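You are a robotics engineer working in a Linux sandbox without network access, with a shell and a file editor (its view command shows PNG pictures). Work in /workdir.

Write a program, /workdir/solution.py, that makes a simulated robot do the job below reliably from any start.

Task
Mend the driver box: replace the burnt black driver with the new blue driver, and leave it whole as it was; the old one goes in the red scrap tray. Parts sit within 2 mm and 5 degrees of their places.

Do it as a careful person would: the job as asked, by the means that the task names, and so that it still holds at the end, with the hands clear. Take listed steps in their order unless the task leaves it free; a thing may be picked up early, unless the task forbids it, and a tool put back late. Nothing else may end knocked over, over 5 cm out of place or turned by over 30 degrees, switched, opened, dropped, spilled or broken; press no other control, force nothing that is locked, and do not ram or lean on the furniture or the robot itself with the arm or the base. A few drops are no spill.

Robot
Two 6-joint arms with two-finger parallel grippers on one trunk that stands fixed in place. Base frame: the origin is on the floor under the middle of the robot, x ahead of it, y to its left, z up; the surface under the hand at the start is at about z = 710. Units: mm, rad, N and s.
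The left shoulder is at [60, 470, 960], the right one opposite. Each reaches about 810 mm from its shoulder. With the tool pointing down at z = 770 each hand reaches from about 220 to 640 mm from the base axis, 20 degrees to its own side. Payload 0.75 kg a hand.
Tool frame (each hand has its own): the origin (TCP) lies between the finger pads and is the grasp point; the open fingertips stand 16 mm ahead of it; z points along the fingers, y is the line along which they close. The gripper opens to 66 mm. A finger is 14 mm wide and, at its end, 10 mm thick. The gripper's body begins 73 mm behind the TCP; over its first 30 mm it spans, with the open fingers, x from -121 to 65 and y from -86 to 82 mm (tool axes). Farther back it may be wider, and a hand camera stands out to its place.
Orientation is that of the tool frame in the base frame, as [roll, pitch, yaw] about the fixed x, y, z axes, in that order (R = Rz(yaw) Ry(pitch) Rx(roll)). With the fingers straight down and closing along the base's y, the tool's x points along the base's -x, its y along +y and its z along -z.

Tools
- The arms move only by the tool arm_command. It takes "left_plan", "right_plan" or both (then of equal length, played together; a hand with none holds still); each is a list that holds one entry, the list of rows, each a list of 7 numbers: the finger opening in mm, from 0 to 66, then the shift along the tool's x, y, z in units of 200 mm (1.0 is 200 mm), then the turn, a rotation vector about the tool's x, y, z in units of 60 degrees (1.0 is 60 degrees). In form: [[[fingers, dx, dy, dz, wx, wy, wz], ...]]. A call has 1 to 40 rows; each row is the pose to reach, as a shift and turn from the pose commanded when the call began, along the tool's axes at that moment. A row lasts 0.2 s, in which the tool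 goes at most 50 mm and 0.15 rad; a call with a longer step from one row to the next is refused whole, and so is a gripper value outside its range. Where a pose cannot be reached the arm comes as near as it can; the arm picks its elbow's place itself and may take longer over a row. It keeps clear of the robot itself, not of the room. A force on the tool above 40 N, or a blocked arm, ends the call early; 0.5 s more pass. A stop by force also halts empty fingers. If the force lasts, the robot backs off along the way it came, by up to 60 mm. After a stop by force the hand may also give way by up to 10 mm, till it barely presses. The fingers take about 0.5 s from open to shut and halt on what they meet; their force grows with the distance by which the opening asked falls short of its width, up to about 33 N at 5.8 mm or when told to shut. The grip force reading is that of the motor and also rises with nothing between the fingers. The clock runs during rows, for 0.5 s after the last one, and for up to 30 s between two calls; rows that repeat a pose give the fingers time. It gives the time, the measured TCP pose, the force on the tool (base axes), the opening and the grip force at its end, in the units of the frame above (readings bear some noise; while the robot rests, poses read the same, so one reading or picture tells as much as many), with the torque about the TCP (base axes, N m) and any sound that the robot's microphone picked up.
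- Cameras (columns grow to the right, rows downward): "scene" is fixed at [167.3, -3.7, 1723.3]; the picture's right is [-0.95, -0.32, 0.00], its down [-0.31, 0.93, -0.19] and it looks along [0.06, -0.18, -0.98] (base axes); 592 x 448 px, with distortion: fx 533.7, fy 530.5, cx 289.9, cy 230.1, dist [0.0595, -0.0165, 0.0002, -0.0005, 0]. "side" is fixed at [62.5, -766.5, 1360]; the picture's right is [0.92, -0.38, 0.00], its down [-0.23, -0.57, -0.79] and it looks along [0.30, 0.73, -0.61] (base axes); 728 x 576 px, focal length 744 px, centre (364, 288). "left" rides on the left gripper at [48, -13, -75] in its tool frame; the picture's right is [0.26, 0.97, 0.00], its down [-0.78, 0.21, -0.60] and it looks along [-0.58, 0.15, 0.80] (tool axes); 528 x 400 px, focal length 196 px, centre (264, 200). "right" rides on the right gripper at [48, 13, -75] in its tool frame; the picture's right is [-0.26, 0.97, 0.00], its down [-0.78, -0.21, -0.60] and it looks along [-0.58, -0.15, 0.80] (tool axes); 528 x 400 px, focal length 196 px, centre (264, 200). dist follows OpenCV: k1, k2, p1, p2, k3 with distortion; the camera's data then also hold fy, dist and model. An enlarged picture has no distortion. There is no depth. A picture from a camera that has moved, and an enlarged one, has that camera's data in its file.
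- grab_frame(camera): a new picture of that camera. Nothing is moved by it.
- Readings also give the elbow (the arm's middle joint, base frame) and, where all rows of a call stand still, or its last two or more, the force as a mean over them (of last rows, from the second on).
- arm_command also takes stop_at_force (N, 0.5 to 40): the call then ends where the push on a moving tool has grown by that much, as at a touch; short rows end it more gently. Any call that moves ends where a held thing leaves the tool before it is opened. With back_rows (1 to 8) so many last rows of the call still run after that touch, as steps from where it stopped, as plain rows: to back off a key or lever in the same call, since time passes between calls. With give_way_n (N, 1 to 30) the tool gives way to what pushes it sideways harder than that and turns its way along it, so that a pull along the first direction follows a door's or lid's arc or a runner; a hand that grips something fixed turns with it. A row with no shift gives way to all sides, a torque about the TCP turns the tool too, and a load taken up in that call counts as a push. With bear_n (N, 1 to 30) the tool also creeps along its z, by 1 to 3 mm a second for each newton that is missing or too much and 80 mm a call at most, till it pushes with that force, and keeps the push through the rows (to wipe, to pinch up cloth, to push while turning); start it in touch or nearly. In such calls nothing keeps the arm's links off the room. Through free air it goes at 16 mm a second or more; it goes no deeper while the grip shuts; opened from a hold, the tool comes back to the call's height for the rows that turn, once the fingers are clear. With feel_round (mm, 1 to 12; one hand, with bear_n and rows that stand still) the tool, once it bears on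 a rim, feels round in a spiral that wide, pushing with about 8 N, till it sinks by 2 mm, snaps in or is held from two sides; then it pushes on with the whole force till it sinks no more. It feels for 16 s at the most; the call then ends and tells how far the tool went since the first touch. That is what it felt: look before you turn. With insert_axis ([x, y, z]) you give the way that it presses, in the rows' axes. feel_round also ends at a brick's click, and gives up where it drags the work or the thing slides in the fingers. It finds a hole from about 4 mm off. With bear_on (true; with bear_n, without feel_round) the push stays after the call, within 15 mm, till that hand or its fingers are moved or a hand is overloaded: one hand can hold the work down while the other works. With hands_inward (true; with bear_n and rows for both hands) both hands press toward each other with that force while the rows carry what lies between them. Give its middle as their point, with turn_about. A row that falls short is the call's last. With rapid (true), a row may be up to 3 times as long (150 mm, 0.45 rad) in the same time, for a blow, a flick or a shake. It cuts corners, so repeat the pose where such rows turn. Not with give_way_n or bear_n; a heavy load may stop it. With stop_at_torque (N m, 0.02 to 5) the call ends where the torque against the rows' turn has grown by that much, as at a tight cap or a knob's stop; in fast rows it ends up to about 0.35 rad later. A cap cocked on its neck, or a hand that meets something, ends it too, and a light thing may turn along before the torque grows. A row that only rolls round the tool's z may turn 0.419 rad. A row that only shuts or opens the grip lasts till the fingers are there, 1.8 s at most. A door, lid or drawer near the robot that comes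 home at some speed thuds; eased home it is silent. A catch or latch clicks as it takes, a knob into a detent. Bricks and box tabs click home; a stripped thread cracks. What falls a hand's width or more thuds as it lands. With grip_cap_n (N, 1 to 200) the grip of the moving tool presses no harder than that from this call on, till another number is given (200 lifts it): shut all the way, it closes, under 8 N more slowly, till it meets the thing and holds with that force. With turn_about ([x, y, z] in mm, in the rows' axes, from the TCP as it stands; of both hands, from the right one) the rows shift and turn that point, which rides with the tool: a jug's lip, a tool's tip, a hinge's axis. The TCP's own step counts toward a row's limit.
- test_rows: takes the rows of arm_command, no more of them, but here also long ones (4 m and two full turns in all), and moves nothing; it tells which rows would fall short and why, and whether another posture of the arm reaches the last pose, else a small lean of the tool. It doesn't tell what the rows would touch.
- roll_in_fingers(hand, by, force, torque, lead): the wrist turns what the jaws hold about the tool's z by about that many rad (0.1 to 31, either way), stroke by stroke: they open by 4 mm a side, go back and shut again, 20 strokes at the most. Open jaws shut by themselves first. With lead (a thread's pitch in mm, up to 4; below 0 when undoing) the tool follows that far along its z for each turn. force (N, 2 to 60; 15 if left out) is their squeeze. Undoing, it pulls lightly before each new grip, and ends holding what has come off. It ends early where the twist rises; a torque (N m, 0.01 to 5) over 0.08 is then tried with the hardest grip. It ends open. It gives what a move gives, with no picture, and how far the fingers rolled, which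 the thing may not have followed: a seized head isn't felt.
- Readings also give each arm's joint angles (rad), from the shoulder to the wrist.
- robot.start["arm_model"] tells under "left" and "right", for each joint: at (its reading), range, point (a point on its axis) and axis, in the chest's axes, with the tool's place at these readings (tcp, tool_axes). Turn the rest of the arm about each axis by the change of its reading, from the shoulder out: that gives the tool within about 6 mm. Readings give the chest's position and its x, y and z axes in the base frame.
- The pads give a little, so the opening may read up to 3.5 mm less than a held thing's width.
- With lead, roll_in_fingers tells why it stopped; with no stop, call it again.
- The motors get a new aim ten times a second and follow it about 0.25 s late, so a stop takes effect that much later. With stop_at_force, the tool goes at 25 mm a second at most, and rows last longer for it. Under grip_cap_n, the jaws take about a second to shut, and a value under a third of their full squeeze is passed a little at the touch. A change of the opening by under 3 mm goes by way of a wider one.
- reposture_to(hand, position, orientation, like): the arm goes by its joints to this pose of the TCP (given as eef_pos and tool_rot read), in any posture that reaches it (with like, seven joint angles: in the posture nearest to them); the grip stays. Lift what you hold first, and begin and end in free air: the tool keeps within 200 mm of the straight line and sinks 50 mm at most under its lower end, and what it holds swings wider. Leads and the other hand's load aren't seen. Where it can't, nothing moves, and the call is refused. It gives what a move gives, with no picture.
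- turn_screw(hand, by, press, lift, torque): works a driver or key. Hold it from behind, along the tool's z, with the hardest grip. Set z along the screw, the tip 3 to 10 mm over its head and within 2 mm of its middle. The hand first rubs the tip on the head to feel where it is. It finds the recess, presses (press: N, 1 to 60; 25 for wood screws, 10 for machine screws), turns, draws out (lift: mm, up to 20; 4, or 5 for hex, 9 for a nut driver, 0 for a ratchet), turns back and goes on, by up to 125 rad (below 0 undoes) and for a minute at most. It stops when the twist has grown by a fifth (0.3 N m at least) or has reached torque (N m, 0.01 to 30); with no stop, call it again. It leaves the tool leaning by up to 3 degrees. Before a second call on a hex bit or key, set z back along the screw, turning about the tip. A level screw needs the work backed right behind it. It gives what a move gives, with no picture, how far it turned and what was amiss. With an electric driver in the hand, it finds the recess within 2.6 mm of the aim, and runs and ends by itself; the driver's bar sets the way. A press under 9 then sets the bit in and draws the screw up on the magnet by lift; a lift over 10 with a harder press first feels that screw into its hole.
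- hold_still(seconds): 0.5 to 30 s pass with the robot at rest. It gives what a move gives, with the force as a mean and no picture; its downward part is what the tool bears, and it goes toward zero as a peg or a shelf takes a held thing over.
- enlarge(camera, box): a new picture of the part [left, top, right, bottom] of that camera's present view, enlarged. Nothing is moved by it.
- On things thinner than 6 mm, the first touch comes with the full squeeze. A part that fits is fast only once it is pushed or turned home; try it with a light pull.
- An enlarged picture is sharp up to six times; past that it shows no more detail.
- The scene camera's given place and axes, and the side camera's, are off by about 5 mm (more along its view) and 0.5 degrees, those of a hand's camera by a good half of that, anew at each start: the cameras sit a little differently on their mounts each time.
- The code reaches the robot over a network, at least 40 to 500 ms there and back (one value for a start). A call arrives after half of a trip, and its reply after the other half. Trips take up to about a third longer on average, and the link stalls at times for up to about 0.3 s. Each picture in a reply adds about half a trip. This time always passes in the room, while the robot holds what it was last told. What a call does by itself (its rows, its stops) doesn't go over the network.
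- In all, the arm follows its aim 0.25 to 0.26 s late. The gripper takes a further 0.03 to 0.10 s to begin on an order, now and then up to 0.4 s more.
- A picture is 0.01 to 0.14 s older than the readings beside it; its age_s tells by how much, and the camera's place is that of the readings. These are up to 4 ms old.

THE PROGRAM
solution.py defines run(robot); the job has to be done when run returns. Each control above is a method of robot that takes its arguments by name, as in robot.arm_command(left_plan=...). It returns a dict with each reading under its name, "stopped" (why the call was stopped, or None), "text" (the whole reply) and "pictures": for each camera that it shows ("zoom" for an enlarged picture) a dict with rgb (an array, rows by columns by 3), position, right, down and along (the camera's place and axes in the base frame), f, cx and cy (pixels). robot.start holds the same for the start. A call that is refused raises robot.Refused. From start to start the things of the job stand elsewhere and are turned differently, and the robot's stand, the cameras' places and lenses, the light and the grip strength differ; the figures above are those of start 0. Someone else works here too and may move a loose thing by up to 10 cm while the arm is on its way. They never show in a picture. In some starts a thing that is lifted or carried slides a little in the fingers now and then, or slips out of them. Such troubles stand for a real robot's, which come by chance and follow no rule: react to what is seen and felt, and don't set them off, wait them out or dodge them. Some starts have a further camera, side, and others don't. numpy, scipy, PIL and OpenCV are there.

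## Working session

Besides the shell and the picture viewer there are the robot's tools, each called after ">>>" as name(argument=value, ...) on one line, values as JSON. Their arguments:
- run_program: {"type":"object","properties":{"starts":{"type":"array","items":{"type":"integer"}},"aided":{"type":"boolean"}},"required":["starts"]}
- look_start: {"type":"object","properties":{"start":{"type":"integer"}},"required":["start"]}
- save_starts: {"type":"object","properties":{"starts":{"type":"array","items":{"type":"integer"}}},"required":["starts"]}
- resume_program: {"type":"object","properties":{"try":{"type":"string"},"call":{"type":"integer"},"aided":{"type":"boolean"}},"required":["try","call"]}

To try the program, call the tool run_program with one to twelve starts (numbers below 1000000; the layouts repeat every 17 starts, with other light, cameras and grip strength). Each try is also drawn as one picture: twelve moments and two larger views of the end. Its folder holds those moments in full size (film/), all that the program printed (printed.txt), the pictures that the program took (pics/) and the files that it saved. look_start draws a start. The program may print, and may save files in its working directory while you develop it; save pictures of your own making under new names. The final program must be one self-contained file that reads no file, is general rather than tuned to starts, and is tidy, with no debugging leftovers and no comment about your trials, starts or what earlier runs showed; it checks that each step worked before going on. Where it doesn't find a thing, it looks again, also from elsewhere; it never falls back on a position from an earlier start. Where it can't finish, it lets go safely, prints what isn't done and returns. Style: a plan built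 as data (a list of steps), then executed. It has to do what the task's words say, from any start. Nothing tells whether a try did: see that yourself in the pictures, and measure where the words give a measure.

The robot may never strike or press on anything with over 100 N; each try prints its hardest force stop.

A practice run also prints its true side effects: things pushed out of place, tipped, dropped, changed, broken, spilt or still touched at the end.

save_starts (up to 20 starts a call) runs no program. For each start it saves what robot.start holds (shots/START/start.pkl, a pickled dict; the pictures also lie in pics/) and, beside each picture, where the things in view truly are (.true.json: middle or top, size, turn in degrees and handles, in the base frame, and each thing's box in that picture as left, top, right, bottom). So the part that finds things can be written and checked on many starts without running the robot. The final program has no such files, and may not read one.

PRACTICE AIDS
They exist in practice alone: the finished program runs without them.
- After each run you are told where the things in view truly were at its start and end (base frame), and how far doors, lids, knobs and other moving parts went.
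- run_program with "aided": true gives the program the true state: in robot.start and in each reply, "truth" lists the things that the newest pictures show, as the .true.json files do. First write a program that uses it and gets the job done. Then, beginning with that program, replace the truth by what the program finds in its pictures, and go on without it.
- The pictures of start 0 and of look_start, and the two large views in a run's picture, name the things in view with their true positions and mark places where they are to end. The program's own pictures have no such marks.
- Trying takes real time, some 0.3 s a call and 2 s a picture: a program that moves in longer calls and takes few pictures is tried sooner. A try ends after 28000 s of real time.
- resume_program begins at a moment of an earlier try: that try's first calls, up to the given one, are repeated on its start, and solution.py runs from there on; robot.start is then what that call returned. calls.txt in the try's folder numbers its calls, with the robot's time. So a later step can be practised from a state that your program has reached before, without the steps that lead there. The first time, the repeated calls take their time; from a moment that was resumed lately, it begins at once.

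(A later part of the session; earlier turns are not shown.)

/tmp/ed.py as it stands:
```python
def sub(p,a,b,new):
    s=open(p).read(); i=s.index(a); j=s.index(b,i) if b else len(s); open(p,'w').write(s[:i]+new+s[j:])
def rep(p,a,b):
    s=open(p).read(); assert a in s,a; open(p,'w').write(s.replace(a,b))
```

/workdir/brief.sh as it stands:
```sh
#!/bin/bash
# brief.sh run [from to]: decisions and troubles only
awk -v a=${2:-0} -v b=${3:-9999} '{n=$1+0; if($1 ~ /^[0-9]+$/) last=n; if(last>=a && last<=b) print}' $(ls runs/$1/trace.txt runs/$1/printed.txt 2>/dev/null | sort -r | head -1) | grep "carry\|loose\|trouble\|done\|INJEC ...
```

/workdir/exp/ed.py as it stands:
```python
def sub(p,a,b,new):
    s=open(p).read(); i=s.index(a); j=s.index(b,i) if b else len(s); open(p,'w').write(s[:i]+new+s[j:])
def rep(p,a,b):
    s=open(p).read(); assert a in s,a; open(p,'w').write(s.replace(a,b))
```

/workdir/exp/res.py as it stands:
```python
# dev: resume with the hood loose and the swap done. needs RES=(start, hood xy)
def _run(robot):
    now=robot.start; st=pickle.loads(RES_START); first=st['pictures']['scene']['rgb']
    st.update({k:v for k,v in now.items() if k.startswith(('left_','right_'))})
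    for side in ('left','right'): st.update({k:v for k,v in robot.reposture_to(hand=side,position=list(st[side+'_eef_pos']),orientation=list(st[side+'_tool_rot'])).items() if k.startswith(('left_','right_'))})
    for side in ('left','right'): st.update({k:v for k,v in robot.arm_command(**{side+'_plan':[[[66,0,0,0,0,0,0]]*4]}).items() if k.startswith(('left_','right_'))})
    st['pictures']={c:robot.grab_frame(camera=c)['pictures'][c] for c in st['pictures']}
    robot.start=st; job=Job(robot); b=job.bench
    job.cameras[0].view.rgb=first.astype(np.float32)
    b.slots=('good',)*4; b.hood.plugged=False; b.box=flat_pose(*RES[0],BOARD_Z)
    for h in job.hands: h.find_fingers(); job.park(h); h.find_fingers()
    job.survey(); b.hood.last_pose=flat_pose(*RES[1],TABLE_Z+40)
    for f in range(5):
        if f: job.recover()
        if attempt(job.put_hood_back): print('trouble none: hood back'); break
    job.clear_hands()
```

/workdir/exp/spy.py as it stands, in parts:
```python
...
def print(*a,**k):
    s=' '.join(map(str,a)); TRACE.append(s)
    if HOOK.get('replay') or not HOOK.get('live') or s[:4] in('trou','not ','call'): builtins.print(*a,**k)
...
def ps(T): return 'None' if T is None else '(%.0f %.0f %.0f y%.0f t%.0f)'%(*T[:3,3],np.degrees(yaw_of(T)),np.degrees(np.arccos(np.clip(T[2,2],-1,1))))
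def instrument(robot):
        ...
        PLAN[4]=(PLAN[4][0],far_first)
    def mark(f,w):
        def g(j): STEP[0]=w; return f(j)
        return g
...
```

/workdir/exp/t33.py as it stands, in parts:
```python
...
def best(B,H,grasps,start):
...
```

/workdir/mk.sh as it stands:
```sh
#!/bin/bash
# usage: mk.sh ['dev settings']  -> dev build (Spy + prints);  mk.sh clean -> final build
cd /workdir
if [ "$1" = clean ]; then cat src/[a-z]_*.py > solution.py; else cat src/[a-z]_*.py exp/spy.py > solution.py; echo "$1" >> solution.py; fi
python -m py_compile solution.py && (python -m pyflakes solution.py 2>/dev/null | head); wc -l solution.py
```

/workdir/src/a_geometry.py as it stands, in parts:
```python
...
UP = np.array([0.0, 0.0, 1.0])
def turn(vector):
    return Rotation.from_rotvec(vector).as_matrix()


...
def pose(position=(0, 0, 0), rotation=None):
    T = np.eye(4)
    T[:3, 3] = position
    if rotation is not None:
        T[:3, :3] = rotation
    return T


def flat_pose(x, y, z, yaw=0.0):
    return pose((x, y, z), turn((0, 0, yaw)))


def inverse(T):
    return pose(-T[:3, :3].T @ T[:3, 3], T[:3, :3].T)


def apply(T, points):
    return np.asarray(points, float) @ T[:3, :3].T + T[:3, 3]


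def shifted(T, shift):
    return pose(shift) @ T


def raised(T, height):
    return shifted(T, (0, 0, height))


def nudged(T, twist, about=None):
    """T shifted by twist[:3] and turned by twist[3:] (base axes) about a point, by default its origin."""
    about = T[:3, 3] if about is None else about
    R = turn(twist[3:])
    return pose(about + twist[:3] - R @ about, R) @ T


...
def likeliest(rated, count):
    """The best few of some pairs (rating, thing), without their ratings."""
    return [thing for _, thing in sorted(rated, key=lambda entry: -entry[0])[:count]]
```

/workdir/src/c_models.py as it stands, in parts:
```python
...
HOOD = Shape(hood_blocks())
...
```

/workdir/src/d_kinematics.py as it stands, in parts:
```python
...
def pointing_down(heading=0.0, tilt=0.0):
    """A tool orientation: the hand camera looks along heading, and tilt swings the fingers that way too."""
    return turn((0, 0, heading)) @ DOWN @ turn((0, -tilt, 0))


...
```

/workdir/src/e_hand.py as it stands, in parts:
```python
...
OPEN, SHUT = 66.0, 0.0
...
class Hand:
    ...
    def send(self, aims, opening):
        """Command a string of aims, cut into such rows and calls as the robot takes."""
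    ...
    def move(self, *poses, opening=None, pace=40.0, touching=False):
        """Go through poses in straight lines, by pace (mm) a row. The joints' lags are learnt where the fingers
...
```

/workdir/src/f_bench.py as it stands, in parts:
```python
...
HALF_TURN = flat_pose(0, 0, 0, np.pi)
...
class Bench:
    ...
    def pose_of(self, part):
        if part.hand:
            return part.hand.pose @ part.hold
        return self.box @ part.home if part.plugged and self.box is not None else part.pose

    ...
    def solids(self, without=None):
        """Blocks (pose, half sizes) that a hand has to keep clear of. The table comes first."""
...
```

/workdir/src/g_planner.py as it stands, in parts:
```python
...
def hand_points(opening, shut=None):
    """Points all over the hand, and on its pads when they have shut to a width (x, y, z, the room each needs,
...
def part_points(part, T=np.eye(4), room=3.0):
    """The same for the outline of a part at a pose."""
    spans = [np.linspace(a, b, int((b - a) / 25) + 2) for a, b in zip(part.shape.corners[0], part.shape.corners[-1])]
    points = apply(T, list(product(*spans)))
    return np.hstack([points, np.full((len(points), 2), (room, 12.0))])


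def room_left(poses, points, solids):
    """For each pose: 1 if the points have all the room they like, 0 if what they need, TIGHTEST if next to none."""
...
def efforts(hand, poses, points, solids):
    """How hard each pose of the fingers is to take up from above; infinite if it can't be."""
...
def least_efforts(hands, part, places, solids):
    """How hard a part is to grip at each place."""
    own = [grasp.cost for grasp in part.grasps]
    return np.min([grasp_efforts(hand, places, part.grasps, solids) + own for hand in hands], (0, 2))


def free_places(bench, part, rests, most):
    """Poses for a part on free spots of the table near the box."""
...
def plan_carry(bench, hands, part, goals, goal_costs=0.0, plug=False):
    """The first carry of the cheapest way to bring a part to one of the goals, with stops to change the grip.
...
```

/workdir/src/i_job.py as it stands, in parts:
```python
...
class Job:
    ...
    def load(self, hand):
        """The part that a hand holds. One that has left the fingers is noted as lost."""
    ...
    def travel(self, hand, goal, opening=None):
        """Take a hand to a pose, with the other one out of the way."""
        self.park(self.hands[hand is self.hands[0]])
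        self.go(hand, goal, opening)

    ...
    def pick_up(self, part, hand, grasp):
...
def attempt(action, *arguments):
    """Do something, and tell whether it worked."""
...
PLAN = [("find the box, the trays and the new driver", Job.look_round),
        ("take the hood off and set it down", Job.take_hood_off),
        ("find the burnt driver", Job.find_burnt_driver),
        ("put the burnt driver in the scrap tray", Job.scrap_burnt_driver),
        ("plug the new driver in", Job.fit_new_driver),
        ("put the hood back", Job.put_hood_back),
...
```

>>> resume_program(try="040_start242", call=98, aided=true)

```text
start 242: the program ran to its end; ended at 375 s after 54 calls; force stops 0; side effects: none; picture: runs/042_start242/film.png
truly, at the start (base frame, mm): blue driver middle [305.0, 47.0, 768.0], turned -90.0 degrees; blue driver middle [305.0, 9.0, 768.0], turned -90.0 degrees; blue driver middle [348.0, 173.0, 726.0], turned -99.0 degrees; blue driver middle [305.0, -67.0, 768.0], turned -90.0 degrees; white slotted hood middle [305.0, -10.0, 770.0], turned -90.0 degrees; burnt black driver middle [305.0, -29.0, 768.0], turned -90.0 degrees; red scrap tray top [255.0, -210.0, 714.0], turned -90.0 degrees; red scrap tray middle [255.0, -210.0, 722.0], turned -90.0 degrees; stepper driver box middle [305.0, -10.0, 736.0], turned -90.0 degrees; green spares tray middle [348.0, 173.0, 714.0], turned -99.0 degrees; leaflet middle [631.0, -90.0, 843.0], turned -108.0 degrees
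truly, at the end (base frame, mm): blue driver middle [305.0, 47.0, 768.0], turned -90.0 degrees; blue driver middle [305.0, 9.0, 768.0], turned -90.0 degrees; blue driver middle [305.0, -29.0, 767.0], turned -90.0 degrees; blue driver middle [305.0, -67.0, 768.0], turned -90.0 degrees; white slotted hood middle [305.0, -10.0, 770.0], turned -90.0 degrees; burnt black driver middle [255.0, -212.0, 726.0], turned -91.0 degrees; red scrap tray top [255.0, -210.0, 714.0], turned -90.0 degrees; red scrap tray middle [255.0, -210.0, 722.0], turned -90.0 degrees; green spares tray middle [348.0, 173.0, 714.0], turned -99.0 degrees; stepper driver box middle [305.0, -10.0, 736.0], turned -90.0 degrees
trouble none: hood back
calls 54 pics 28 robot time 374.7 real 254 cpu 42
```

```bash
cd /workdir && cat runs/042_start242/trace.txt | grep -v "box fit\|bias" | cut -c1-190 | head -90
```

```text
    9 252.9 fingers left [2.05 0.53 3.21]
   10 252.9 fingers left [2.05 0.54 3.22]
   11 252.9 fingers right [ 5.23 -1.23 -3.5 ]
   12 252.9 fingers right [ 5.24 -1.23 -3.52]
   13 252.9 pattern BOX_PATTERN [('0.45', '(316 -18 752 y0 t0)'), ('0.36', '(382 -18 752 y-6 t0)'), ('0.32', '(568 -174 752 y-18 t0)')]
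   13 252.9 table spots 137
   14 267.4 move l 23 (276 -6 942 y165 t170) miss [-2.1 3.5 -14.0 | 2.1 0.6 0.2] w 65.5 Fz -0.5
   15 267.4 fingers left [2.05 0.55 3.24]
   17 279.1 move l 22 (300 340 1020 y130 t155) miss [0.6 -0.7 8.9 | -0.7 -2.2 0.2] w 65.5 Fz 1.1
   18 284.7 move r 21 (271 -17 949 y180 t170) miss [-1.7 -1.6 -12.6 | -1.7 0.5 0.1] w 66.0 Fz -1.1
   19 284.7 fingers right [ 5.24 -1.24 -3.52]
   20 284.7 pattern SCRAP_PATTERN [('0.79', '(265 -215 710 y-180 t0)')]
   20 284.7 pattern SCRAP_PATTERN [('0.47', '(265 -205 710 y-180 t0)')]
   20 284.7 pattern SCRAP_PATTERN [('0.61', '(265 -205 710 y-180 t0)')]
   20 284.7 pattern SPARES_PATTERN [('0.84', '(360 165 710 y-6 t0)')]
   20 284.7 pattern SPARES_PATTERN [('0.85', '(360 165 710 y-12 t0)')]
   20 284.7 pattern SPARES_PATTERN [('0.86', '(360 165 710 y-12 t0)')]
   20 284.7 pattern LEAFLET_PATTERN [('0.64', '(550 -65 710 y-18 t0)')]
   20 284.7 pattern LEAFLET_PATTERN [('0.53', '(560 -75 710 y-15 t0)')]
   20 284.7 pattern LEAFLET_PATTERN [('0.50', '(560 -75 710 y-18 t0)')]
   21 295.3 move r 22 (300 -340 1020 y-130 t155) miss [0.2 0.5 7.0 | 0.6 -1.5 -0.1] w 66.0 Fz 2.2
   22 295.3 pattern BOX_PATTERN [('0.46', '(316 -17 752 y-1 t0)'), ('-1.00', '(292 -41 752 y-67 t0)'), ('-1.00', '(292 -41 752 y-67 t0)')]
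   24 295.3 hood fit 0.18 99 [-3.2 -9.4 1.2 | -14.2 10.1 -8.6]
   24 295.3 pattern HOOD_PATTERN [('0.72', '(435 -155 710 y-24 t0)'), ('0.54', '(335 -520 710 y-6 t0)'), ('0.44', '(490 -515 710 y-132 t0)'), ('0.41', '(270 0 710 y-180 t0)')]
   25 295.3 hood_at (440 -160 710 y0 t0) ['0.38 n206 (431 -175 735 y-19 t13)']
   26 295.3 hood_at (435 -155 710 y-24 t0) ['0.98 n530 (435 -169 709 y-21 t1)', '0.98 n530 (435 -169 709 y-21 t1)', '0.85 n458 (453 -175 716 y-21 t33)', '0.69 n456 (415 -163 771 y159 t147)',
   26 295.3 loose hood scene True (434 -169 710 y-21 t0) [([422.0, -162.0, 727.0], -21.0, 0)]
   26 295.3 carry hood right grasp (0 0 34 y-90 t180) firm True to (316 -17 752 y-1 t0) True
   27 317.2 move r 24 (434 -169 804 y-111 t180) miss [1.6 0.3 1.8 | 0.1 -0.4 -0.1] w 66.0 Fz 1.3
   28 317.2 hood fit 0.07 30 [-1.3 4.1 -1.9 | -2.1 1.2 -0.3]
   28 317.2 pattern HOOD_PATTERN [('0.44', '(414 -64 710 y-18 t0)'), ('0.31', '(524 -174 710 y-18 t0)'), ('0.30', '(544 -109 710 y-18 t0)'), ('0.28', '(564 -44 710 y-18 t0)')]
   28 317.2 hood_at (434 -169 710 y-21 t0) ['0.93 n280 (423 -81 709 y-21 t2)']
   28 317.2 loose hood right True (426 -81 710 y-21 t0) [([414.0, -77.0, 727.0], -22.0, 0)]
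   28 317.2 carry hood right grasp (0 0 34 y-90 t180) firm True to (316 -17 752 y-1 t0) True
   29 326.2 move r 9 (426 -81 804 y-111 t180) miss [-0.5 -0.5 -4.8 | -0.2 0.3 0.1] w 66.0 Fz 1.7
   30 326.2 hood fit 0.98 407 [1.3 -0.9 0.7 | 0.1 0.2 -0.2]
   30 326.2 loose hood right True (428 -82 710 y-22 t0) [([414.0, -77.0, 727.0], -22.0, 0)]
   31 328.8 move r 1 (428 -82 768 y-112 t180) miss [1.2 0.9 2.7 | 0.4 0.1 -0.2] w 66.0 Fz 2.0
   32 328.8 hood fit 0.98 461 [-0.6 0.2 0.0 | -0.1 -0.3 0.1]
   32 328.8 loose hood right True (427 -82 710 y-22 t0) [([414.0, -77.0, 727.0], -22.0, 0)]
   33 332.0 move r 1 (427 -82 744 y-112 t180) miss [-0.4 -0.6 -0.9 | 0.0 0.2 -0.1] w 66.0 Fz 2.4
   34 333.2 move r 1 (426 -83 743 y-112 t180) miss [0.4 -0.1 -0.2 | -0.2 -0.1 0.1] w 66.0 Fz -0.1
   36 337.0 move r 1 (427 -82 784 y-112 t180) miss [-0.4 -0.7 -4.1 | -0.5 0.6 0.2] w 47.5 Fz -4.6
   37 337.0 hood fit 0.86 473 [0.2 0.5 1.5 | 0.2 0.1 0.3]
   37 337.0 hold True [0.0 0.5 1.5 | 0.1 0.2 0.3]
   37 337.0 carry hood right grasp (-0 -0 32 y-90 t180) firm True to (316 -17 752 y-1 t0) True
   38 340.9 move r 6 (378 -18 830 y-91 t180) miss [-1.7 -1.1 -2.9 | -0.4 0.5 0.3] w 47.5 Fz -0.1
   40 344.3 move r 6 (316 -17 829 y-91 t180) miss [0.9 0.3 -2.6 | 0.1 -0.5 -0.1] w 47.5 Fz 0.8
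   41 344.3 hood fit 0.98 513 [0.1 0.2 -0.2 | -0.0 -0.2 -0.1]
   41 344.3 hold True [0.1 0.7 1.3 | 0.1 -0.0 0.2]
   41 344.3 offset [0.9 1.3 42.3 | 0.3 -0.7 -0.6]
   42 347.6 move r 1 (316 -17 802 y-91 t180) miss [1.4 1.5 5.6 | 0.2 -0.2 -0.0] w 47.5 Fz 2.1
   43 347.6 hood fit 0.98 507 [-0.0 -0.0 0.0 | -0.0 0.0 -0.0]
   43 347.6 hold True [0.1 0.7 1.3 | 0.1 0.0 0.2]
   43 347.6 offset [1.9 1.8 22.3 | 0.2 -0.2 -0.1]
   44 351.0 move r 1 (316 -17 791 y-91 t180) miss [1.7 0.9 4.2 | 0.3 -0.3 -0.0] w 47.5 Fz 5.1
   45 351.0 hood fit 0.96 501 [0.0 -0.2 0.0 | -0.3 -0.1 -0.0]
   45 351.0 hold True [0.2 0.5 1.3 | -0.3 -0.0 0.1]
   45 351.0 offset [1.8 1.5 10.1 | 0.0 -0.4 0.2]
   46 354.0 move r 1 (315 -18 802 y-91 t180) miss [-0.5 0.2 -2.5 | -0.2 0.2 -0.2] w 47.5 Fz -3.8
   47 355.6 move r 1 (315 -18 791 y-91 t180) miss [0.4 -0.1 2.2 | -0.1 -0.3 0.2] w 47.5 Fz 1.2
   48 355.6 hood fit 0.95 478 [0.1 -0.1 0.0 | -0.2 -0.1 0.0]
   48 355.6 hold True [0.2 0.4 1.4 | -0.5 -0.1 0.2]
   48 355.6 offset [-0.8 -0.4 7.0 | -0.1 -0.2 -0.1]
   [49] ['heard: snap'] None
   49 360.1 push -8 miss [0.3 -0.4 0.1 | 0.2 -0.3 0.1] w 47.5 Fz 18.4
   50 362.7 push -0.5 miss [-0.1 0.2 -0.1 | 0.0 0.0 0.0] w 47.5 Fz 6.5
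   52 366.5 move r 1 (315 -18 829 y-91 t179) miss [0.6 0.0 3.0 | 0.0 0.2 0.1] w 65.9 Fz -3.3
   53 366.5 hood fit 0.99 389 [0.0 -0.0 0.0 | -0.1 -0.1 -0.0]
trouble none: hood back
   54 374.7 move r 25 (300 -340 1020 y-130 t155) miss [-1.7 0.4 7.4 | 0.6 -1.6 0.2] w 65.9 Fz 0.5
calls 54 pics 28 robot time 374.7 real 254 cpu 42
```

View /workdir/runs/042_start242/film.png

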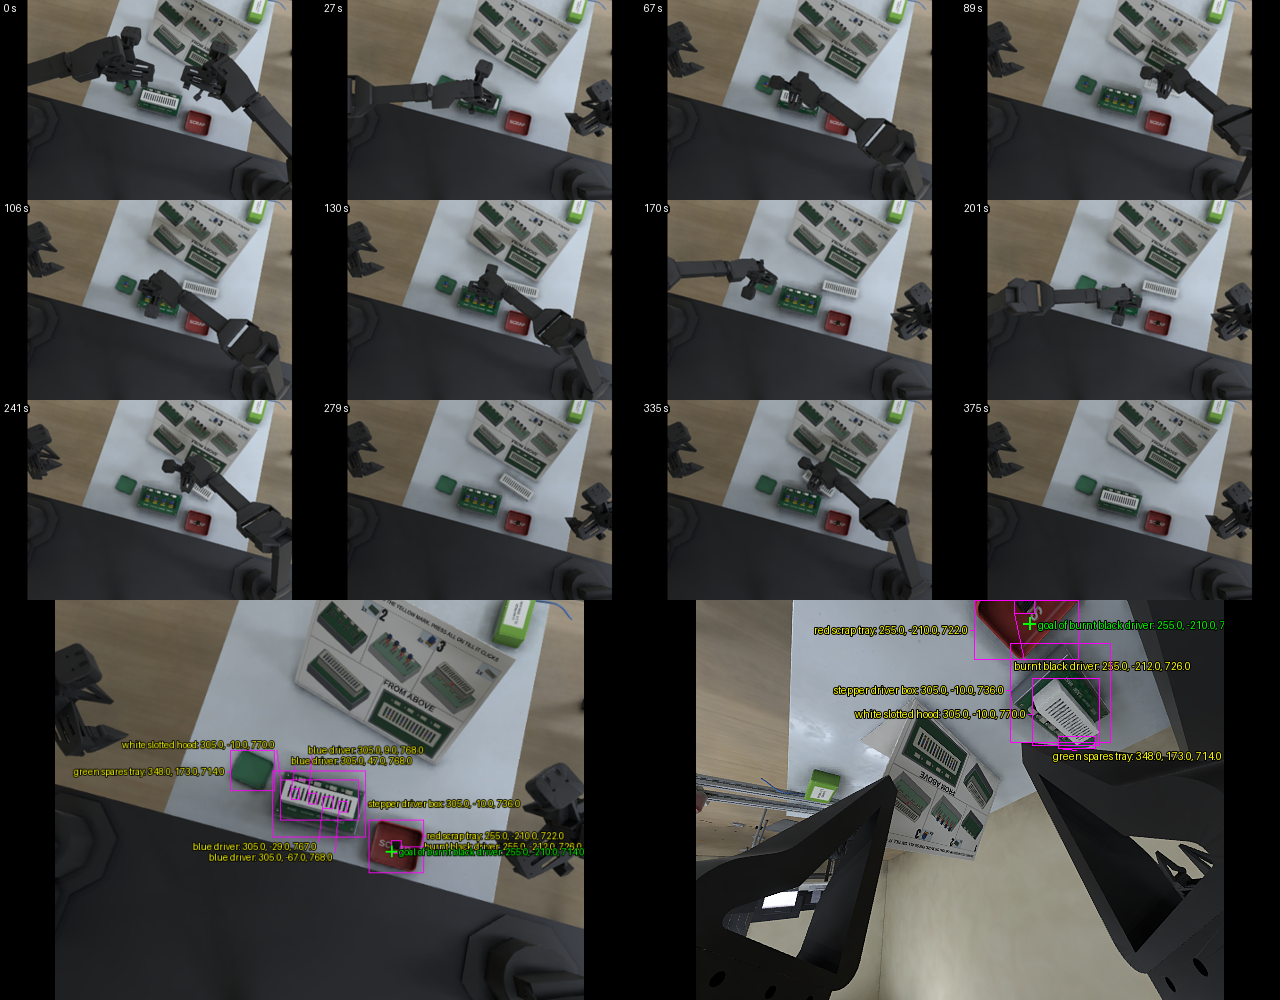

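```bash
cd /workdir && cat > /tmp/e1.py <<'E'
exec(open('/workdir/exp/ed.py').read())
rep('exp/spy.py',"    def mark(f,w):",'''    if 'cramp' in INJECT:
        off=PLAN[1][1]; st={}
        def cramp(j):
            b=j.bench; p=b.hood
            if st: return off(j)
            mode=rng.choice(list(INJECT['cramp'])); 
            if mode=='A':
                off(j); st['x']=1; T=p.pose; S=b.solids(p); best=[]
                for a in np.radians(range(0,360,10)):
                    d=turn(a*UP)[:,0]
                    for far in range(10,170,6):
                        if room_left([shifted(T,d*far)],part_points(p,room=0.),S[2:])[0]<0:
                            if not np.isfinite(least_efforts(j.hands,p,[shifted(T,d*far)],S)[0]): best.append((-far-40*rng.random(),d*(far+4)))
                            break
                for sh in likeliest(best,5):
                    tt=np.array([pose(T[:3,3]+(35+5*abs(np.sin(t)))*UP,pointing_down(h,t))@pose((0,0,-16)) for h in np.radians(range(-180,180,15)) for t in np.radians((0,15,30))])
                    c=np.array([efforts(h,tt,hand_points(SHUT),S)+efforts(h,shifted(tt,sh),hand_points(SHUT),S) for h in j.hands])
                    if c.min()<8:
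                        h,k=np.unravel_index(c.argmin(),c.shape); print('   INJECT A drag in by',sh); attempt(j.drag,p,j.hands[h],tt[k],sh); j.hands[h].misgivings.clear(); p.doubted=True; break
                return off(j)
            st['x']=1
            while not p.hand: j.pick_up(p,*plan_carry(b,j.hands,p,free_places(b,p,p.stops[:1],60))[:2])
            hand=p.hand; S=b.solids(p)
            for k in range(3000):
                if mode=='B' and b.leaflet is not None:
                    z=rng.uniform(25,70+k/20); T=b.leaflet@flat_pose((z*.505)-rng.uniform(36,42),rng.uniform(-170,170),z,rng.normal(0,.08))
                else: T=b.box@flat_pose(rng.uniform(55,70),rng.uniform(-70,70),rng.uniform(32,50),rng.normal(0,.1))
                T=T@(HALF_TURN if T[:3,0]@b.pose_of(p)[:3,0]<0 else np.eye(4))
                G=nudged(T,np.r_[0,0,0,T[:3,1]*rng.normal(0,.25)],apply(T,HOOD.middle))@inverse(p.hold)
                if efforts(hand,G[None],np.vstack([hand_points(66),part_points(p,p.hold,0.)]),S)[0]<5: break
            else: return off(j)
            print('   INJECT',mode,'release at',ps(G@p.hold)); j.travel(hand,G); hand.send([hand.aim]*3,OPEN); hand.move(raised(hand.pose,50)); hand.send([hand.aim]*3,SHUT); j.load(hand)
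        PLAN[1]=(PLAN[1][0],cramp)
    def mark(f,w):''')
E
python /tmp/e1.py; ./mk.sh "INJECT={'cramp':'ABB'}; STEPS=(0,1,2,5,6)"
```

```text
2267 solution.py
```

>>> run_program(starts=[102,103,106,109,116,117], aided=true)

```text
start 102: the program ran to its end; ended at 209 s after 83 calls; force stops 0; side effects: none; picture: runs/043_start102/film.png
truly, at the start (base frame, mm): blue driver middle [305.0, -3.0, 768.0], turned -90.0 degrees; blue driver middle [305.0, -41.0, 768.0], turned -90.0 degrees; blue driver middle [299.0, 138.0, 726.0], turned -18.0 degrees; blue driver middle [305.0, -117.0, 768.0], turned -90.0 degrees; white slotted hood middle [305.0, -60.0, 770.0], turned -90.0 degrees; burnt black driver middle [305.0, -79.0, 768.0], turned -90.0 degrees; red scrap tray top [255.0, -260.0, 714.0], turned -90.0 degrees; stepper driver box middle [305.0, -60.0, 736.0], turned -90.0 degrees; green spares tray middle [267.0, 122.0, 714.0], turned -114.0 degrees; leaflet middle [590.0, -185.0, 843.0], turned -75.0 degrees; red scrap tray middle [255.0, -260.0, 722.0], turned -90.0 degrees
truly, at the end (base frame, mm): blue driver middle [305.0, -3.0, 768.0], turned -90.0 degrees; blue driver middle [305.0, -41.0, 768.0], turned -90.0 degrees; blue driver middle [299.0, 138.0, 726.0], turned -18.0 degrees; blue driver middle [305.0, -117.0, 768.0], turned -90.0 degrees; white slotted hood middle [305.0, -60.0, 770.0], turned -90.0 degrees; burnt black driver middle [305.0, -79.0, 768.0], turned -90.0 degrees; red scrap tray top [255.0, -260.0, 714.0], turned -90.0 degrees; red scrap tray middle [255.0, -260.0, 722.0], turned -90.0 degrees; green spares tray middle [267.0, 122.0, 714.0], turned -114.0 degrees; leaflet middle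 [591.0, -184.0, 843.0], turned -74.0 degrees; stepper driver box middle [305.0, -60.0, 736.0], turned -90.0 degrees
trouble: the hood slipped out of the fingers
calls 83 pics 36 robot time 208.9 real 372 cpu 59

start 103: the program ran to its end; ended at 196 s after 84 calls; force stops 0; side effects: none; picture: runs/043_start103/film.png
truly, at the start (base frame, mm): blue driver middle [455.0, -3.0, 768.0], turned -90.0 degrees; blue driver middle [455.0, -41.0, 768.0], turned -90.0 degrees; blue driver middle [554.0, -67.0, 722.0], turned 93.0 degrees; blue driver middle [455.0, -117.0, 768.0], turned -90.0 degrees; white slotted hood middle [455.0, -60.0, 770.0], turned -90.0 degrees; burnt black driver middle [455.0, -79.0, 768.0], turned -90.0 degrees; red scrap tray top [405.0, -260.0, 714.0], turned -90.0 degrees; red scrap tray middle [405.0, -260.0, 722.0], turned -90.0 degrees; stepper driver box middle [455.0, -60.0, 736.0], turned -90.0 degrees; green spares tray middle [405.0, 130.0, 714.0], turned -90.0 degrees
truly, at the end (base frame, mm): blue driver middle [455.0, -3.0, 768.0], turned -90.0 degrees; blue driver middle [455.0, -41.0, 768.0], turned -90.0 degrees; blue driver middle [554.0, -67.0, 722.0], turned 93.0 degrees; blue driver middle [455.0, -117.0, 768.0], turned -90.0 degrees; white slotted hood middle [455.0, -60.0, 770.0], turned -90.0 degrees; burnt black driver middle [455.0, -79.0, 768.0], turned -90.0 degrees; red scrap tray top [405.0, -260.0, 714.0], turned -90.0 degrees; red scrap tray middle [405.0, -260.0, 722.0], turned -90.0 degrees; green spares tray middle [405.0, 130.0, 714.0], turned -90.0 degrees; stepper driver box middle [455.0, -60.0, 736.0], turned -90.0 degrees
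calls 84 pics 35 robot time 195.5 real 370 cpu 40

start 106: the program ran to its end; ended at 270 s after 91 calls; force stops 0; side effects: none; picture: runs/043_start106/film.png
truly, at the start (base frame, mm): blue driver middle [305.0, 47.0, 768.0], turned -90.0 degrees; blue driver middle [305.0, 9.0, 768.0], turned -90.0 degrees; blue driver middle [348.0, 173.0, 726.0], turned -99.0 degrees; blue driver middle [305.0, -67.0, 768.0], turned -90.0 degrees; white slotted hood middle [305.0, -10.0, 770.0], turned -90.0 degrees; burnt black driver middle [305.0, -29.0, 768.0], turned -90.0 degrees; red scrap tray top [255.0, -210.0, 714.0], turned -90.0 degrees; green spares tray middle [348.0, 173.0, 714.0], turned -99.0 degrees; stepper driver box middle [305.0, -10.0, 736.0], turned -90.0 degrees; red scrap tray middle [255.0, -210.0, 722.0], turned -90.0 degrees; leaflet middle [631.0, -90.0, 843.0], turned -108.0 degrees
truly, at the end (base frame, mm): blue driver middle [305.0, 47.0, 768.0], turned -90.0 degrees; blue driver middle [305.0, 9.0, 768.0], turned -90.0 degrees; blue driver middle [348.0, 173.0, 726.0], turned -99.0 degrees; blue driver middle [305.0, -67.0, 768.0], turned -90.0 degrees; white slotted hood middle [305.0, -10.0, 770.0], turned -90.0 degrees; burnt black driver middle [305.0, -29.0, 768.0], turned -90.0 degrees; red scrap tray top [255.0, -210.0, 714.0], turned -90.0 degrees; red scrap tray middle [255.0, -210.0, 722.0], turned -90.0 degrees; green spares tray middle [348.0, 173.0, 714.0], turned -99.0 degrees; stepper driver box middle [305.0, -10.0, 736.0], turned -90.0 degrees
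trouble: the hood slipped out of the fingers
calls 91 pics 35 robot time 269.7 real 477 cpu 82

start 109: the program ran to its end; ended at 276 s after 109 calls; force stops 0; side effects: none; picture: runs/043_start109/film.png
truly, at the start (base frame, mm): blue driver middle [405.0, -3.0, 768.0], turned -90.0 degrees; blue driver middle [405.0, -41.0, 768.0], turned -90.0 degrees; blue driver middle [491.0, -83.0, 722.0], turned 146.0 degrees; blue driver middle [405.0, -117.0, 768.0], turned -90.0 degrees; white slotted hood middle [405.0, -60.0, 770.0], turned -90.0 degrees; burnt black driver middle [405.0, -79.0, 768.0], turned -90.0 degrees; red scrap tray top [355.0, -260.0, 714.0], turned -90.0 degrees; green spares tray middle [355.0, 130.0, 714.0], turned -90.0 degrees; red scrap tray middle [355.0, -260.0, 722.0], turned -90.0 degrees; stepper driver box middle [405.0, -60.0, 736.0], turned -90.0 degrees; leaflet middle [631.0, -68.0, 843.0], turned -89.0 degrees
truly, at the end (base frame, mm): blue driver middle [405.0, -3.0, 768.0], turned -90.0 degrees; blue driver middle [405.0, -41.0, 768.0], turned -90.0 degrees; blue driver middle [474.0, -91.0, 722.0], turned 144.0 degrees; blue driver middle [405.0, -117.0, 768.0], turned -90.0 degrees; white slotted hood middle [405.0, -60.0, 770.0], turned -90.0 degrees; burnt black driver middle [405.0, -79.0, 768.0], turned -90.0 degrees; red scrap tray top [355.0, -260.0, 714.0], turned -90.0 degrees; red scrap tray middle [355.0, -260.0, 722.0], turned -90.0 degrees; green spares tray middle [355.0, 130.0, 714.0], turned -90.0 degrees; stepper driver box middle [405.0, -60.0, 736.0], turned -90.0 degrees
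trouble: the hood slipped out of the fingers
calls 109 pics 46 robot time 275.4 real 529 cpu 86

start 116: the program ran to its end; ended at 291 s after 105 calls; force stops 0; side effects: none; picture: runs/043_start116/film.png
truly, at the start (base frame, mm): blue driver middle [405.0, -3.0, 768.0], turned -90.0 degrees; blue driver middle [405.0, -41.0, 768.0], turned -90.0 degrees; blue driver middle [463.0, 144.0, 722.0], turned -170.0 degrees; blue driver middle [405.0, -117.0, 768.0], turned -90.0 degrees; white slotted hood middle [405.0, -60.0, 770.0], turned -90.0 degrees; burnt black driver middle [405.0, -79.0, 768.0], turned -90.0 degrees; red scrap tray top [355.0, -260.0, 714.0], turned -90.0 degrees; green spares tray middle [355.0, 130.0, 714.0], turned -90.0 degrees; stepper driver box middle [405.0, -60.0, 736.0], turned -90.0 degrees; red scrap tray middle [355.0, -260.0, 722.0], turned -90.0 degrees; leaflet middle [658.0, -169.0, 843.0], turned -91.0 degrees
truly, at the end (base frame, mm): blue driver middle [405.0, -3.0, 768.0], turned -90.0 degrees; blue driver middle [405.0, -41.0, 768.0], turned -90.0 degrees; blue driver middle [463.0, 144.0, 722.0], turned -170.0 degrees; blue driver middle [405.0, -117.0, 768.0], turned -90.0 degrees; white slotted hood middle [405.0, -60.0, 770.0], turned -90.0 degrees; burnt black driver middle [405.0, -79.0, 768.0], turned -90.0 degrees; red scrap tray top [355.0, -260.0, 714.0], turned -90.0 degrees; red scrap tray middle [355.0, -260.0, 722.0], turned -90.0 degrees; green spares tray middle [355.0, 130.0, 714.0], turned -90.0 degrees; stepper driver box middle [405.0, -60.0, 736.0], turned -90.0 degrees
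trouble: the hood slipped out of the fingers
trouble: the hood is not where it was
calls 105 pics 47 robot time 290.7 real 538 cpu 103

start 117: the program ran to its end; ended at 258 s after 102 calls; force stops 0; side effects: none; picture: runs/043_start117/film.png
truly, at the start (base frame, mm): blue driver middle [355.0, -3.0, 768.0], turned -90.0 degrees; blue driver middle [355.0, -41.0, 768.0], turned -90.0 degrees; blue driver middle [460.0, 126.0, 722.0], turned -84.0 degrees; blue driver middle [355.0, -117.0, 768.0], turned -90.0 degrees; white slotted hood middle [355.0, -60.0, 770.0], turned -90.0 degrees; burnt black driver middle [355.0, -79.0, 768.0], turned -90.0 degrees; red scrap tray top [305.0, -260.0, 714.0], turned -90.0 degrees; green spares tray middle [305.0, 130.0, 714.0], turned -90.0 degrees; red scrap tray middle [305.0, -260.0, 722.0], turned -90.0 degrees; stepper driver box middle [355.0, -60.0, 736.0], turned -90.0 degrees; leaflet middle [607.0, 49.0, 843.0], turned -93.0 degrees
truly, at the end (base frame, mm): blue driver middle [355.0, -3.0, 768.0], turned -90.0 degrees; blue driver middle [355.0, -41.0, 768.0], turned -90.0 degrees; blue driver middle [460.0, 126.0, 722.0], turned -84.0 degrees; blue driver middle [355.0, -117.0, 768.0], turned -90.0 degrees; white slotted hood middle [355.0, -60.0, 770.0], turned -90.0 degrees; burnt black driver middle [355.0, -79.0, 768.0], turned -90.0 degrees; red scrap tray top [305.0, -260.0, 714.0], turned -90.0 degrees; red scrap tray middle [305.0, -260.0, 722.0], turned -90.0 degrees; green spares tray middle [305.0, 130.0, 714.0], turned -90.0 degrees; stepper driver box middle [355.0, -60.0, 736.0], turned -90.0 degrees
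trouble: the hood slipped out of the fingers
calls 102 pics 40 robot time 257.5 real 453 cpu 47
```

```bash
cd /workdir && for s in 102 103 106 109 116 117; do echo "== $s"; ./brief.sh 043_start$s 19 | grep -v "done\|heard\|calls"; done
```

```text
== 102
19  59.9 loose new driver scene True (308 151 714 y71 t0) [([299.0, 138.0, 726.0], 72.0, 0)]
19  59.9 carry hood right grasp (0 0 34 y-90 t180) firm True to (417 -189 710 y0 t0) True
INJECT B release at (517 -295 763 y16 t3)
trouble: the hood slipped out of the fingers
42 100.6 loose hood scene True (500 -302 710 y18 t0) [([494.0, -311.0, 727.0], 18.0, 0)]
48 133.5 drag right (495 -296 761 y-45 t150) [-40.   0.   0.]
50 143.7 loose hood right True (503 -307 710 y18 t0) [([494.0, -311.0, 727.0], 18.0, 0)]
55 152.1 loose hood right True (471 -305 710 y19 t0) [([462.0, -309.0, 727.0], 19.0, 0)]
57 159.1 carry hood right grasp (0 1 34 y-90 t175) firm True to (313 -47 752 y-0 t0) True
59 166.3 loose hood right True (468 -300 710 y19 t0) [([462.0, -309.0, 727.0], 19.0, 0)]
61 168.9 loose hood right True (468 -300 710 y19 t0) [([462.0, -309.0, 727.0], 19.0, 0)]
66 175.8 carry hood right grasp (0 3 35 y-89 t175) firm True to (313 -47 752 y-0 t0) True
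== 103
19  45.9 loose new driver scene True (555 -57 710 y-177 t0) [([554.0, -67.0, 722.0], 183.0, 0)]
19  45.9 carry hood right grasp (0 1 34 y-90 t175) firm True to (527 -261 710 y180 t0) True
30  69.6 carry hood right grasp (-0 1 34 y-90 t175) firm True to (527 -261 710 y180 t0) True
38  84.0 loose hood right True (529 -259 710 y180 t0) [([524.0, -265.0, 727.0], 0.0, 0)]
INJECT A drag in by [137.87  24.31   0.  ]
40  91.1 loose hood right True (524 -256 710 y-179 t0) [([524.0, -265.0, 727.0], 0.0, 0)]
45 103.5 loose hood right True (663 -231 710 y179 t0) [([661.0, -239.0, 727.0], -2.0, 0)]
49 111.5 loose hood scene True (661 -230 710 y178 t0) [([661.0, -239.0, 727.0], -2.0, 0)]
49 111.5 drag right (657 -237 761 y60 t150) [-60.62 -35.     0.  ]
51 121.2 loose hood right True (666 -236 710 y177 t0) [([661.0, -239.0, 727.0], -2.0, 0)]
56 131.0 loose hood right True (613 -265 710 y176 t0) [([607.0, -266.0, 727.0], -3.0, 0)]
58 138.8 carry hood right grasp (0 2 34 y-90 t170) firm True to (457 -51 752 y180 t0) True
60 145.8 loose hood right True (617 -259 710 y176 t0) [([607.0, -266.0, 727.0], -3.0, 0)]
62 148.0 loose hood right True (617 -258 710 y176 t0) [([607.0, -266.0, 727.0], -3.0, 0)]
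67 155.1 carry hood right grasp (0 2 35 y-89 t170) firm True to (457 -51 752 y180 t0) True
== 106
19  61.0 loose new driver scene True (349 163 714 y-9 t0) [([348.0, 173.0, 726.0], -9.0, 0)]
19  61.0 carry hood right grasp (0 0 34 y90 t180) firm True to (411 -160 710 y180 t0) True
INJECT B release at (490 -178 739 y164 t34)
trouble: the hood slipped out of the fingers
49 116.5 loose hood scene True (496 -184 729 y163 t46) [([475.0, -168.0, 727.0], -18.0, 0)]
55 143.9 carry hood right grasp (0 -2 34 y90 t170) firm True to (411 -195 710 y150 t0) True
57 153.0 loose hood right True (475 -174 710 y162 t0) [([475.0, -168.0, 727.0], -18.0, 0)]
57 153.0 drag right (471 -174 762 y0 t165) [-34.64  20.     0.  ]
59 190.4 loose hood right True (478 -177 710 y163 t0) [([475.0, -168.0, 727.0], -18.0, 0)]
64 199.6 loose hood right True (453 -156 710 y163 t0) [([449.0, -146.0, 727.0], -18.0, 0)]
67 212.8 carry hood right grasp (0 0 34 y90 t180) firm True to (306 -20 752 y-179 t0) True
70 226.2 loose hood right True (449 -159 710 y163 t0) [([449.0, -146.0, 727.0], -18.0, 0)]
72 228.8 loose hood right True (449 -159 710 y163 t0) [([449.0, -146.0, 727.0], -18.0, 0)]
77 237.1 carry hood right grasp (-0 0 32 y90 t180) firm True to (306 -20 752 y-179 t0) True
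== 109
19  61.2 loose new driver scene True (492 -90 710 y-125 t0) [([491.0, -83.0, 722.0], 236.0, 0)]
19  61.2 carry hood right grasp (0 0 34 y90 t180) firm True to (476 -347 710 y0 t0) True
INJECT B release at (525 -161 764 y-1 t8)
trouble: the hood slipped out of the fingers
40  98.0 loose hood scene True (509 -158 710 y0 t0) [([508.0, -150.0, 727.0], 1.0, 0)]
47 145.8 drag right (506 -156 762 y-30 t165) [-20.   -34.64   0.  ]
49 159.6 loose hood right True (516 -161 710 y0 t0) [([508.0, -150.0, 727.0], 1.0, 0)]
54 168.1 loose hood right True (506 -185 710 y-3 t0) [([499.0, -173.0, 727.0], -3.0, 0)]
54 168.1 drag right (503 -183 762 y-30 t165) [-20.   -34.64   0.  ]
56 172.1 loose hood right True (506 -184 710 y-3 t0) [([499.0, -173.0, 727.0], -3.0, 0)]
61 180.8 loose hood right True (494 -211 710 y-6 t0) [([486.0, -200.0, 727.0], -6.0, 0)]
61 180.8 carry hood right grasp (-0 -63 34 y-90 t165) firm False to (475 -309 710 y0 t0) True
63 187.0 loose hood right True (495 -213 710 y-7 t0) [([486.0, -200.0, 727.0], -6.0, 0)]
65 189.4 loose hood right True (496 -214 710 y-7 t0) [([486.0, -200.0, 727.0], -6.0, 0)]
70 196.6 carry hood right grasp (-0 -61 32 y-90 t165) firm False to (475 -309 710 y0 t0) True
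78 209.9 loose hood right True (475 -308 710 y-0 t0) [([465.0, -293.0, 727.0], 1.0, 0)]
80 215.5 carry hood right grasp (-0 -1 34 y-90 t175) firm True to (405 -64 752 y-0 t0) True
82 221.8 loose hood right True (471 -306 710 y-0 t0) [([465.0, -293.0, 727.0], 1.0, 0)]
84 224.2 loose hood right True (471 -306 710 y-0 t0) [([465.0, -293.0, 727.0], 1.0, 0)]
89 231.4 carry hood right grasp (-0 0 34 y-90 t175) firm True to (405 -64 752 y-0 t0) True
== 116
19  47.3 loose new driver scene True (464 141 710 y-80 t0) [([463.0, 144.0, 722.0], -80.0, 0)]
19  47.3 carry hood right grasp (0 0 34 y-90 t180) firm True to (474 -272 710 y0 t0) True
INJECT B release at (563 -319 770 y-1 t9)
trouble: the hood slipped out of the fingers
40  86.3 loose hood scene True (523 -312 710 y-0 t0) [([526.0, -310.0, 727.0], 0.0, 0)]
48 128.1 carry hood right grasp (-0 -63 39 y-90 t165) firm False to (473 -276 710 y0 t0) False
50 133.9 loose hood right False (523 -312 710 y-0 t0) [([444.0, -291.0, 727.0], 1.0, 0)]
trouble: the hood is not where it was
59 174.2 loose hood scene True (441 -297 710 y0 t0) [([444.0, -291.0, 727.0], 1.0, 0)]
65 212.0 carry hood right grasp (0 -60 34 y-90 t180) firm False to (474 -276 710 y0 t0) False
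67 219.3 loose hood right True (444 -294 710 y-0 t0) [([444.0, -291.0, 727.0], 1.0, 0)]
69 221.7 loose hood right True (444 -293 710 y-0 t0) [([444.0, -291.0, 727.0], 1.0, 0)]
74 228.9 carry hood right grasp (-0 -60 33 y-90 t180) firm False to (474 -276 710 y0 t0) False
82 241.8 loose hood right True (477 -276 710 y0 t0) [([476.0, -273.0, 727.0], 1.0, 0)]
82 241.8 carry hood right grasp (0 0 34 y90 t180) firm True to (404 -66 752 y-1 t0) True
84 250.3 loose hood right True (474 -272 710 y0 t0) [([476.0, -273.0, 727.0], 1.0, 0)]
86 252.8 loose hood right True (475 -273 710 y0 t0) [([476.0, -273.0, 727.0], 1.0, 0)]
91 260.0 carry hood right grasp (-0 1 34 y90 t179) firm True to (404 -66 752 y-1 t0) True
== 117
19  47.3 loose new driver scene True (458 131 710 y5 t0) [([460.0, 126.0, 722.0], 6.0, 0)]
19  47.3 carry hood right grasp (0 0 34 y-90 t180) firm True to (423 -263 710 y0 t0) True
INJECT B release at (486 -24 744 y-0 t10)
trouble: the hood slipped out of the fingers
37  88.1 loose hood scene True (482 -31 710 y-3 t0) [([482.0, -38.0, 727.0], -3.0, 0)]
43 109.1 drag right (474 -31 761 y180 t150) [-35.    60.62   0.  ]
45 116.1 loose hood right True (485 -27 710 y-4 t0) [([482.0, -38.0, 727.0], -3.0, 0)]
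50 126.5 loose hood right True (456 34 710 y-4 t0) [([454.0, 22.0, 727.0], -2.0, 0)]
50 126.5 carry hood left grasp (0 60 34 y-90 t180) firm False to (318 263 710 y-90 t0) True
53 143.1 loose hood left True (461 29 710 y-2 t0) [([454.0, 22.0, 727.0], -2.0, 0)]
55 145.6 loose hood left True (461 29 710 y-1 t0) [([454.0, 22.0, 727.0], -2.0, 0)]
60 153.1 carry hood left grasp (0 61 33 y-89 t179) firm False to (318 263 710 y-90 t0) True
69 174.6 loose hood left True (319 262 710 y-91 t0) [([314.0, 254.0, 727.0], 268.0, 0)]
72 186.9 carry hood left grasp (0 3 34 y-90 t165) firm True to (353 -52 752 y-1 t0) True
75 198.9 loose hood left True (319 262 710 y-90 t0) [([314.0, 254.0, 727.0], 268.0, 0)]
77 201.6 loose hood left True (319 262 710 y-90 t0) [([314.0, 254.0, 727.0], 268.0, 0)]
82 209.6 carry hood left grasp (0 4 33 y-90 t165) firm True to (353 -52 752 y-1 t0) True
```

```bash
cd /workdir && ./mk.sh "INJECT={'cramp':'C'}; STEPS=(0,1,2,5,6)"
```

```text
2267 solution.py
```

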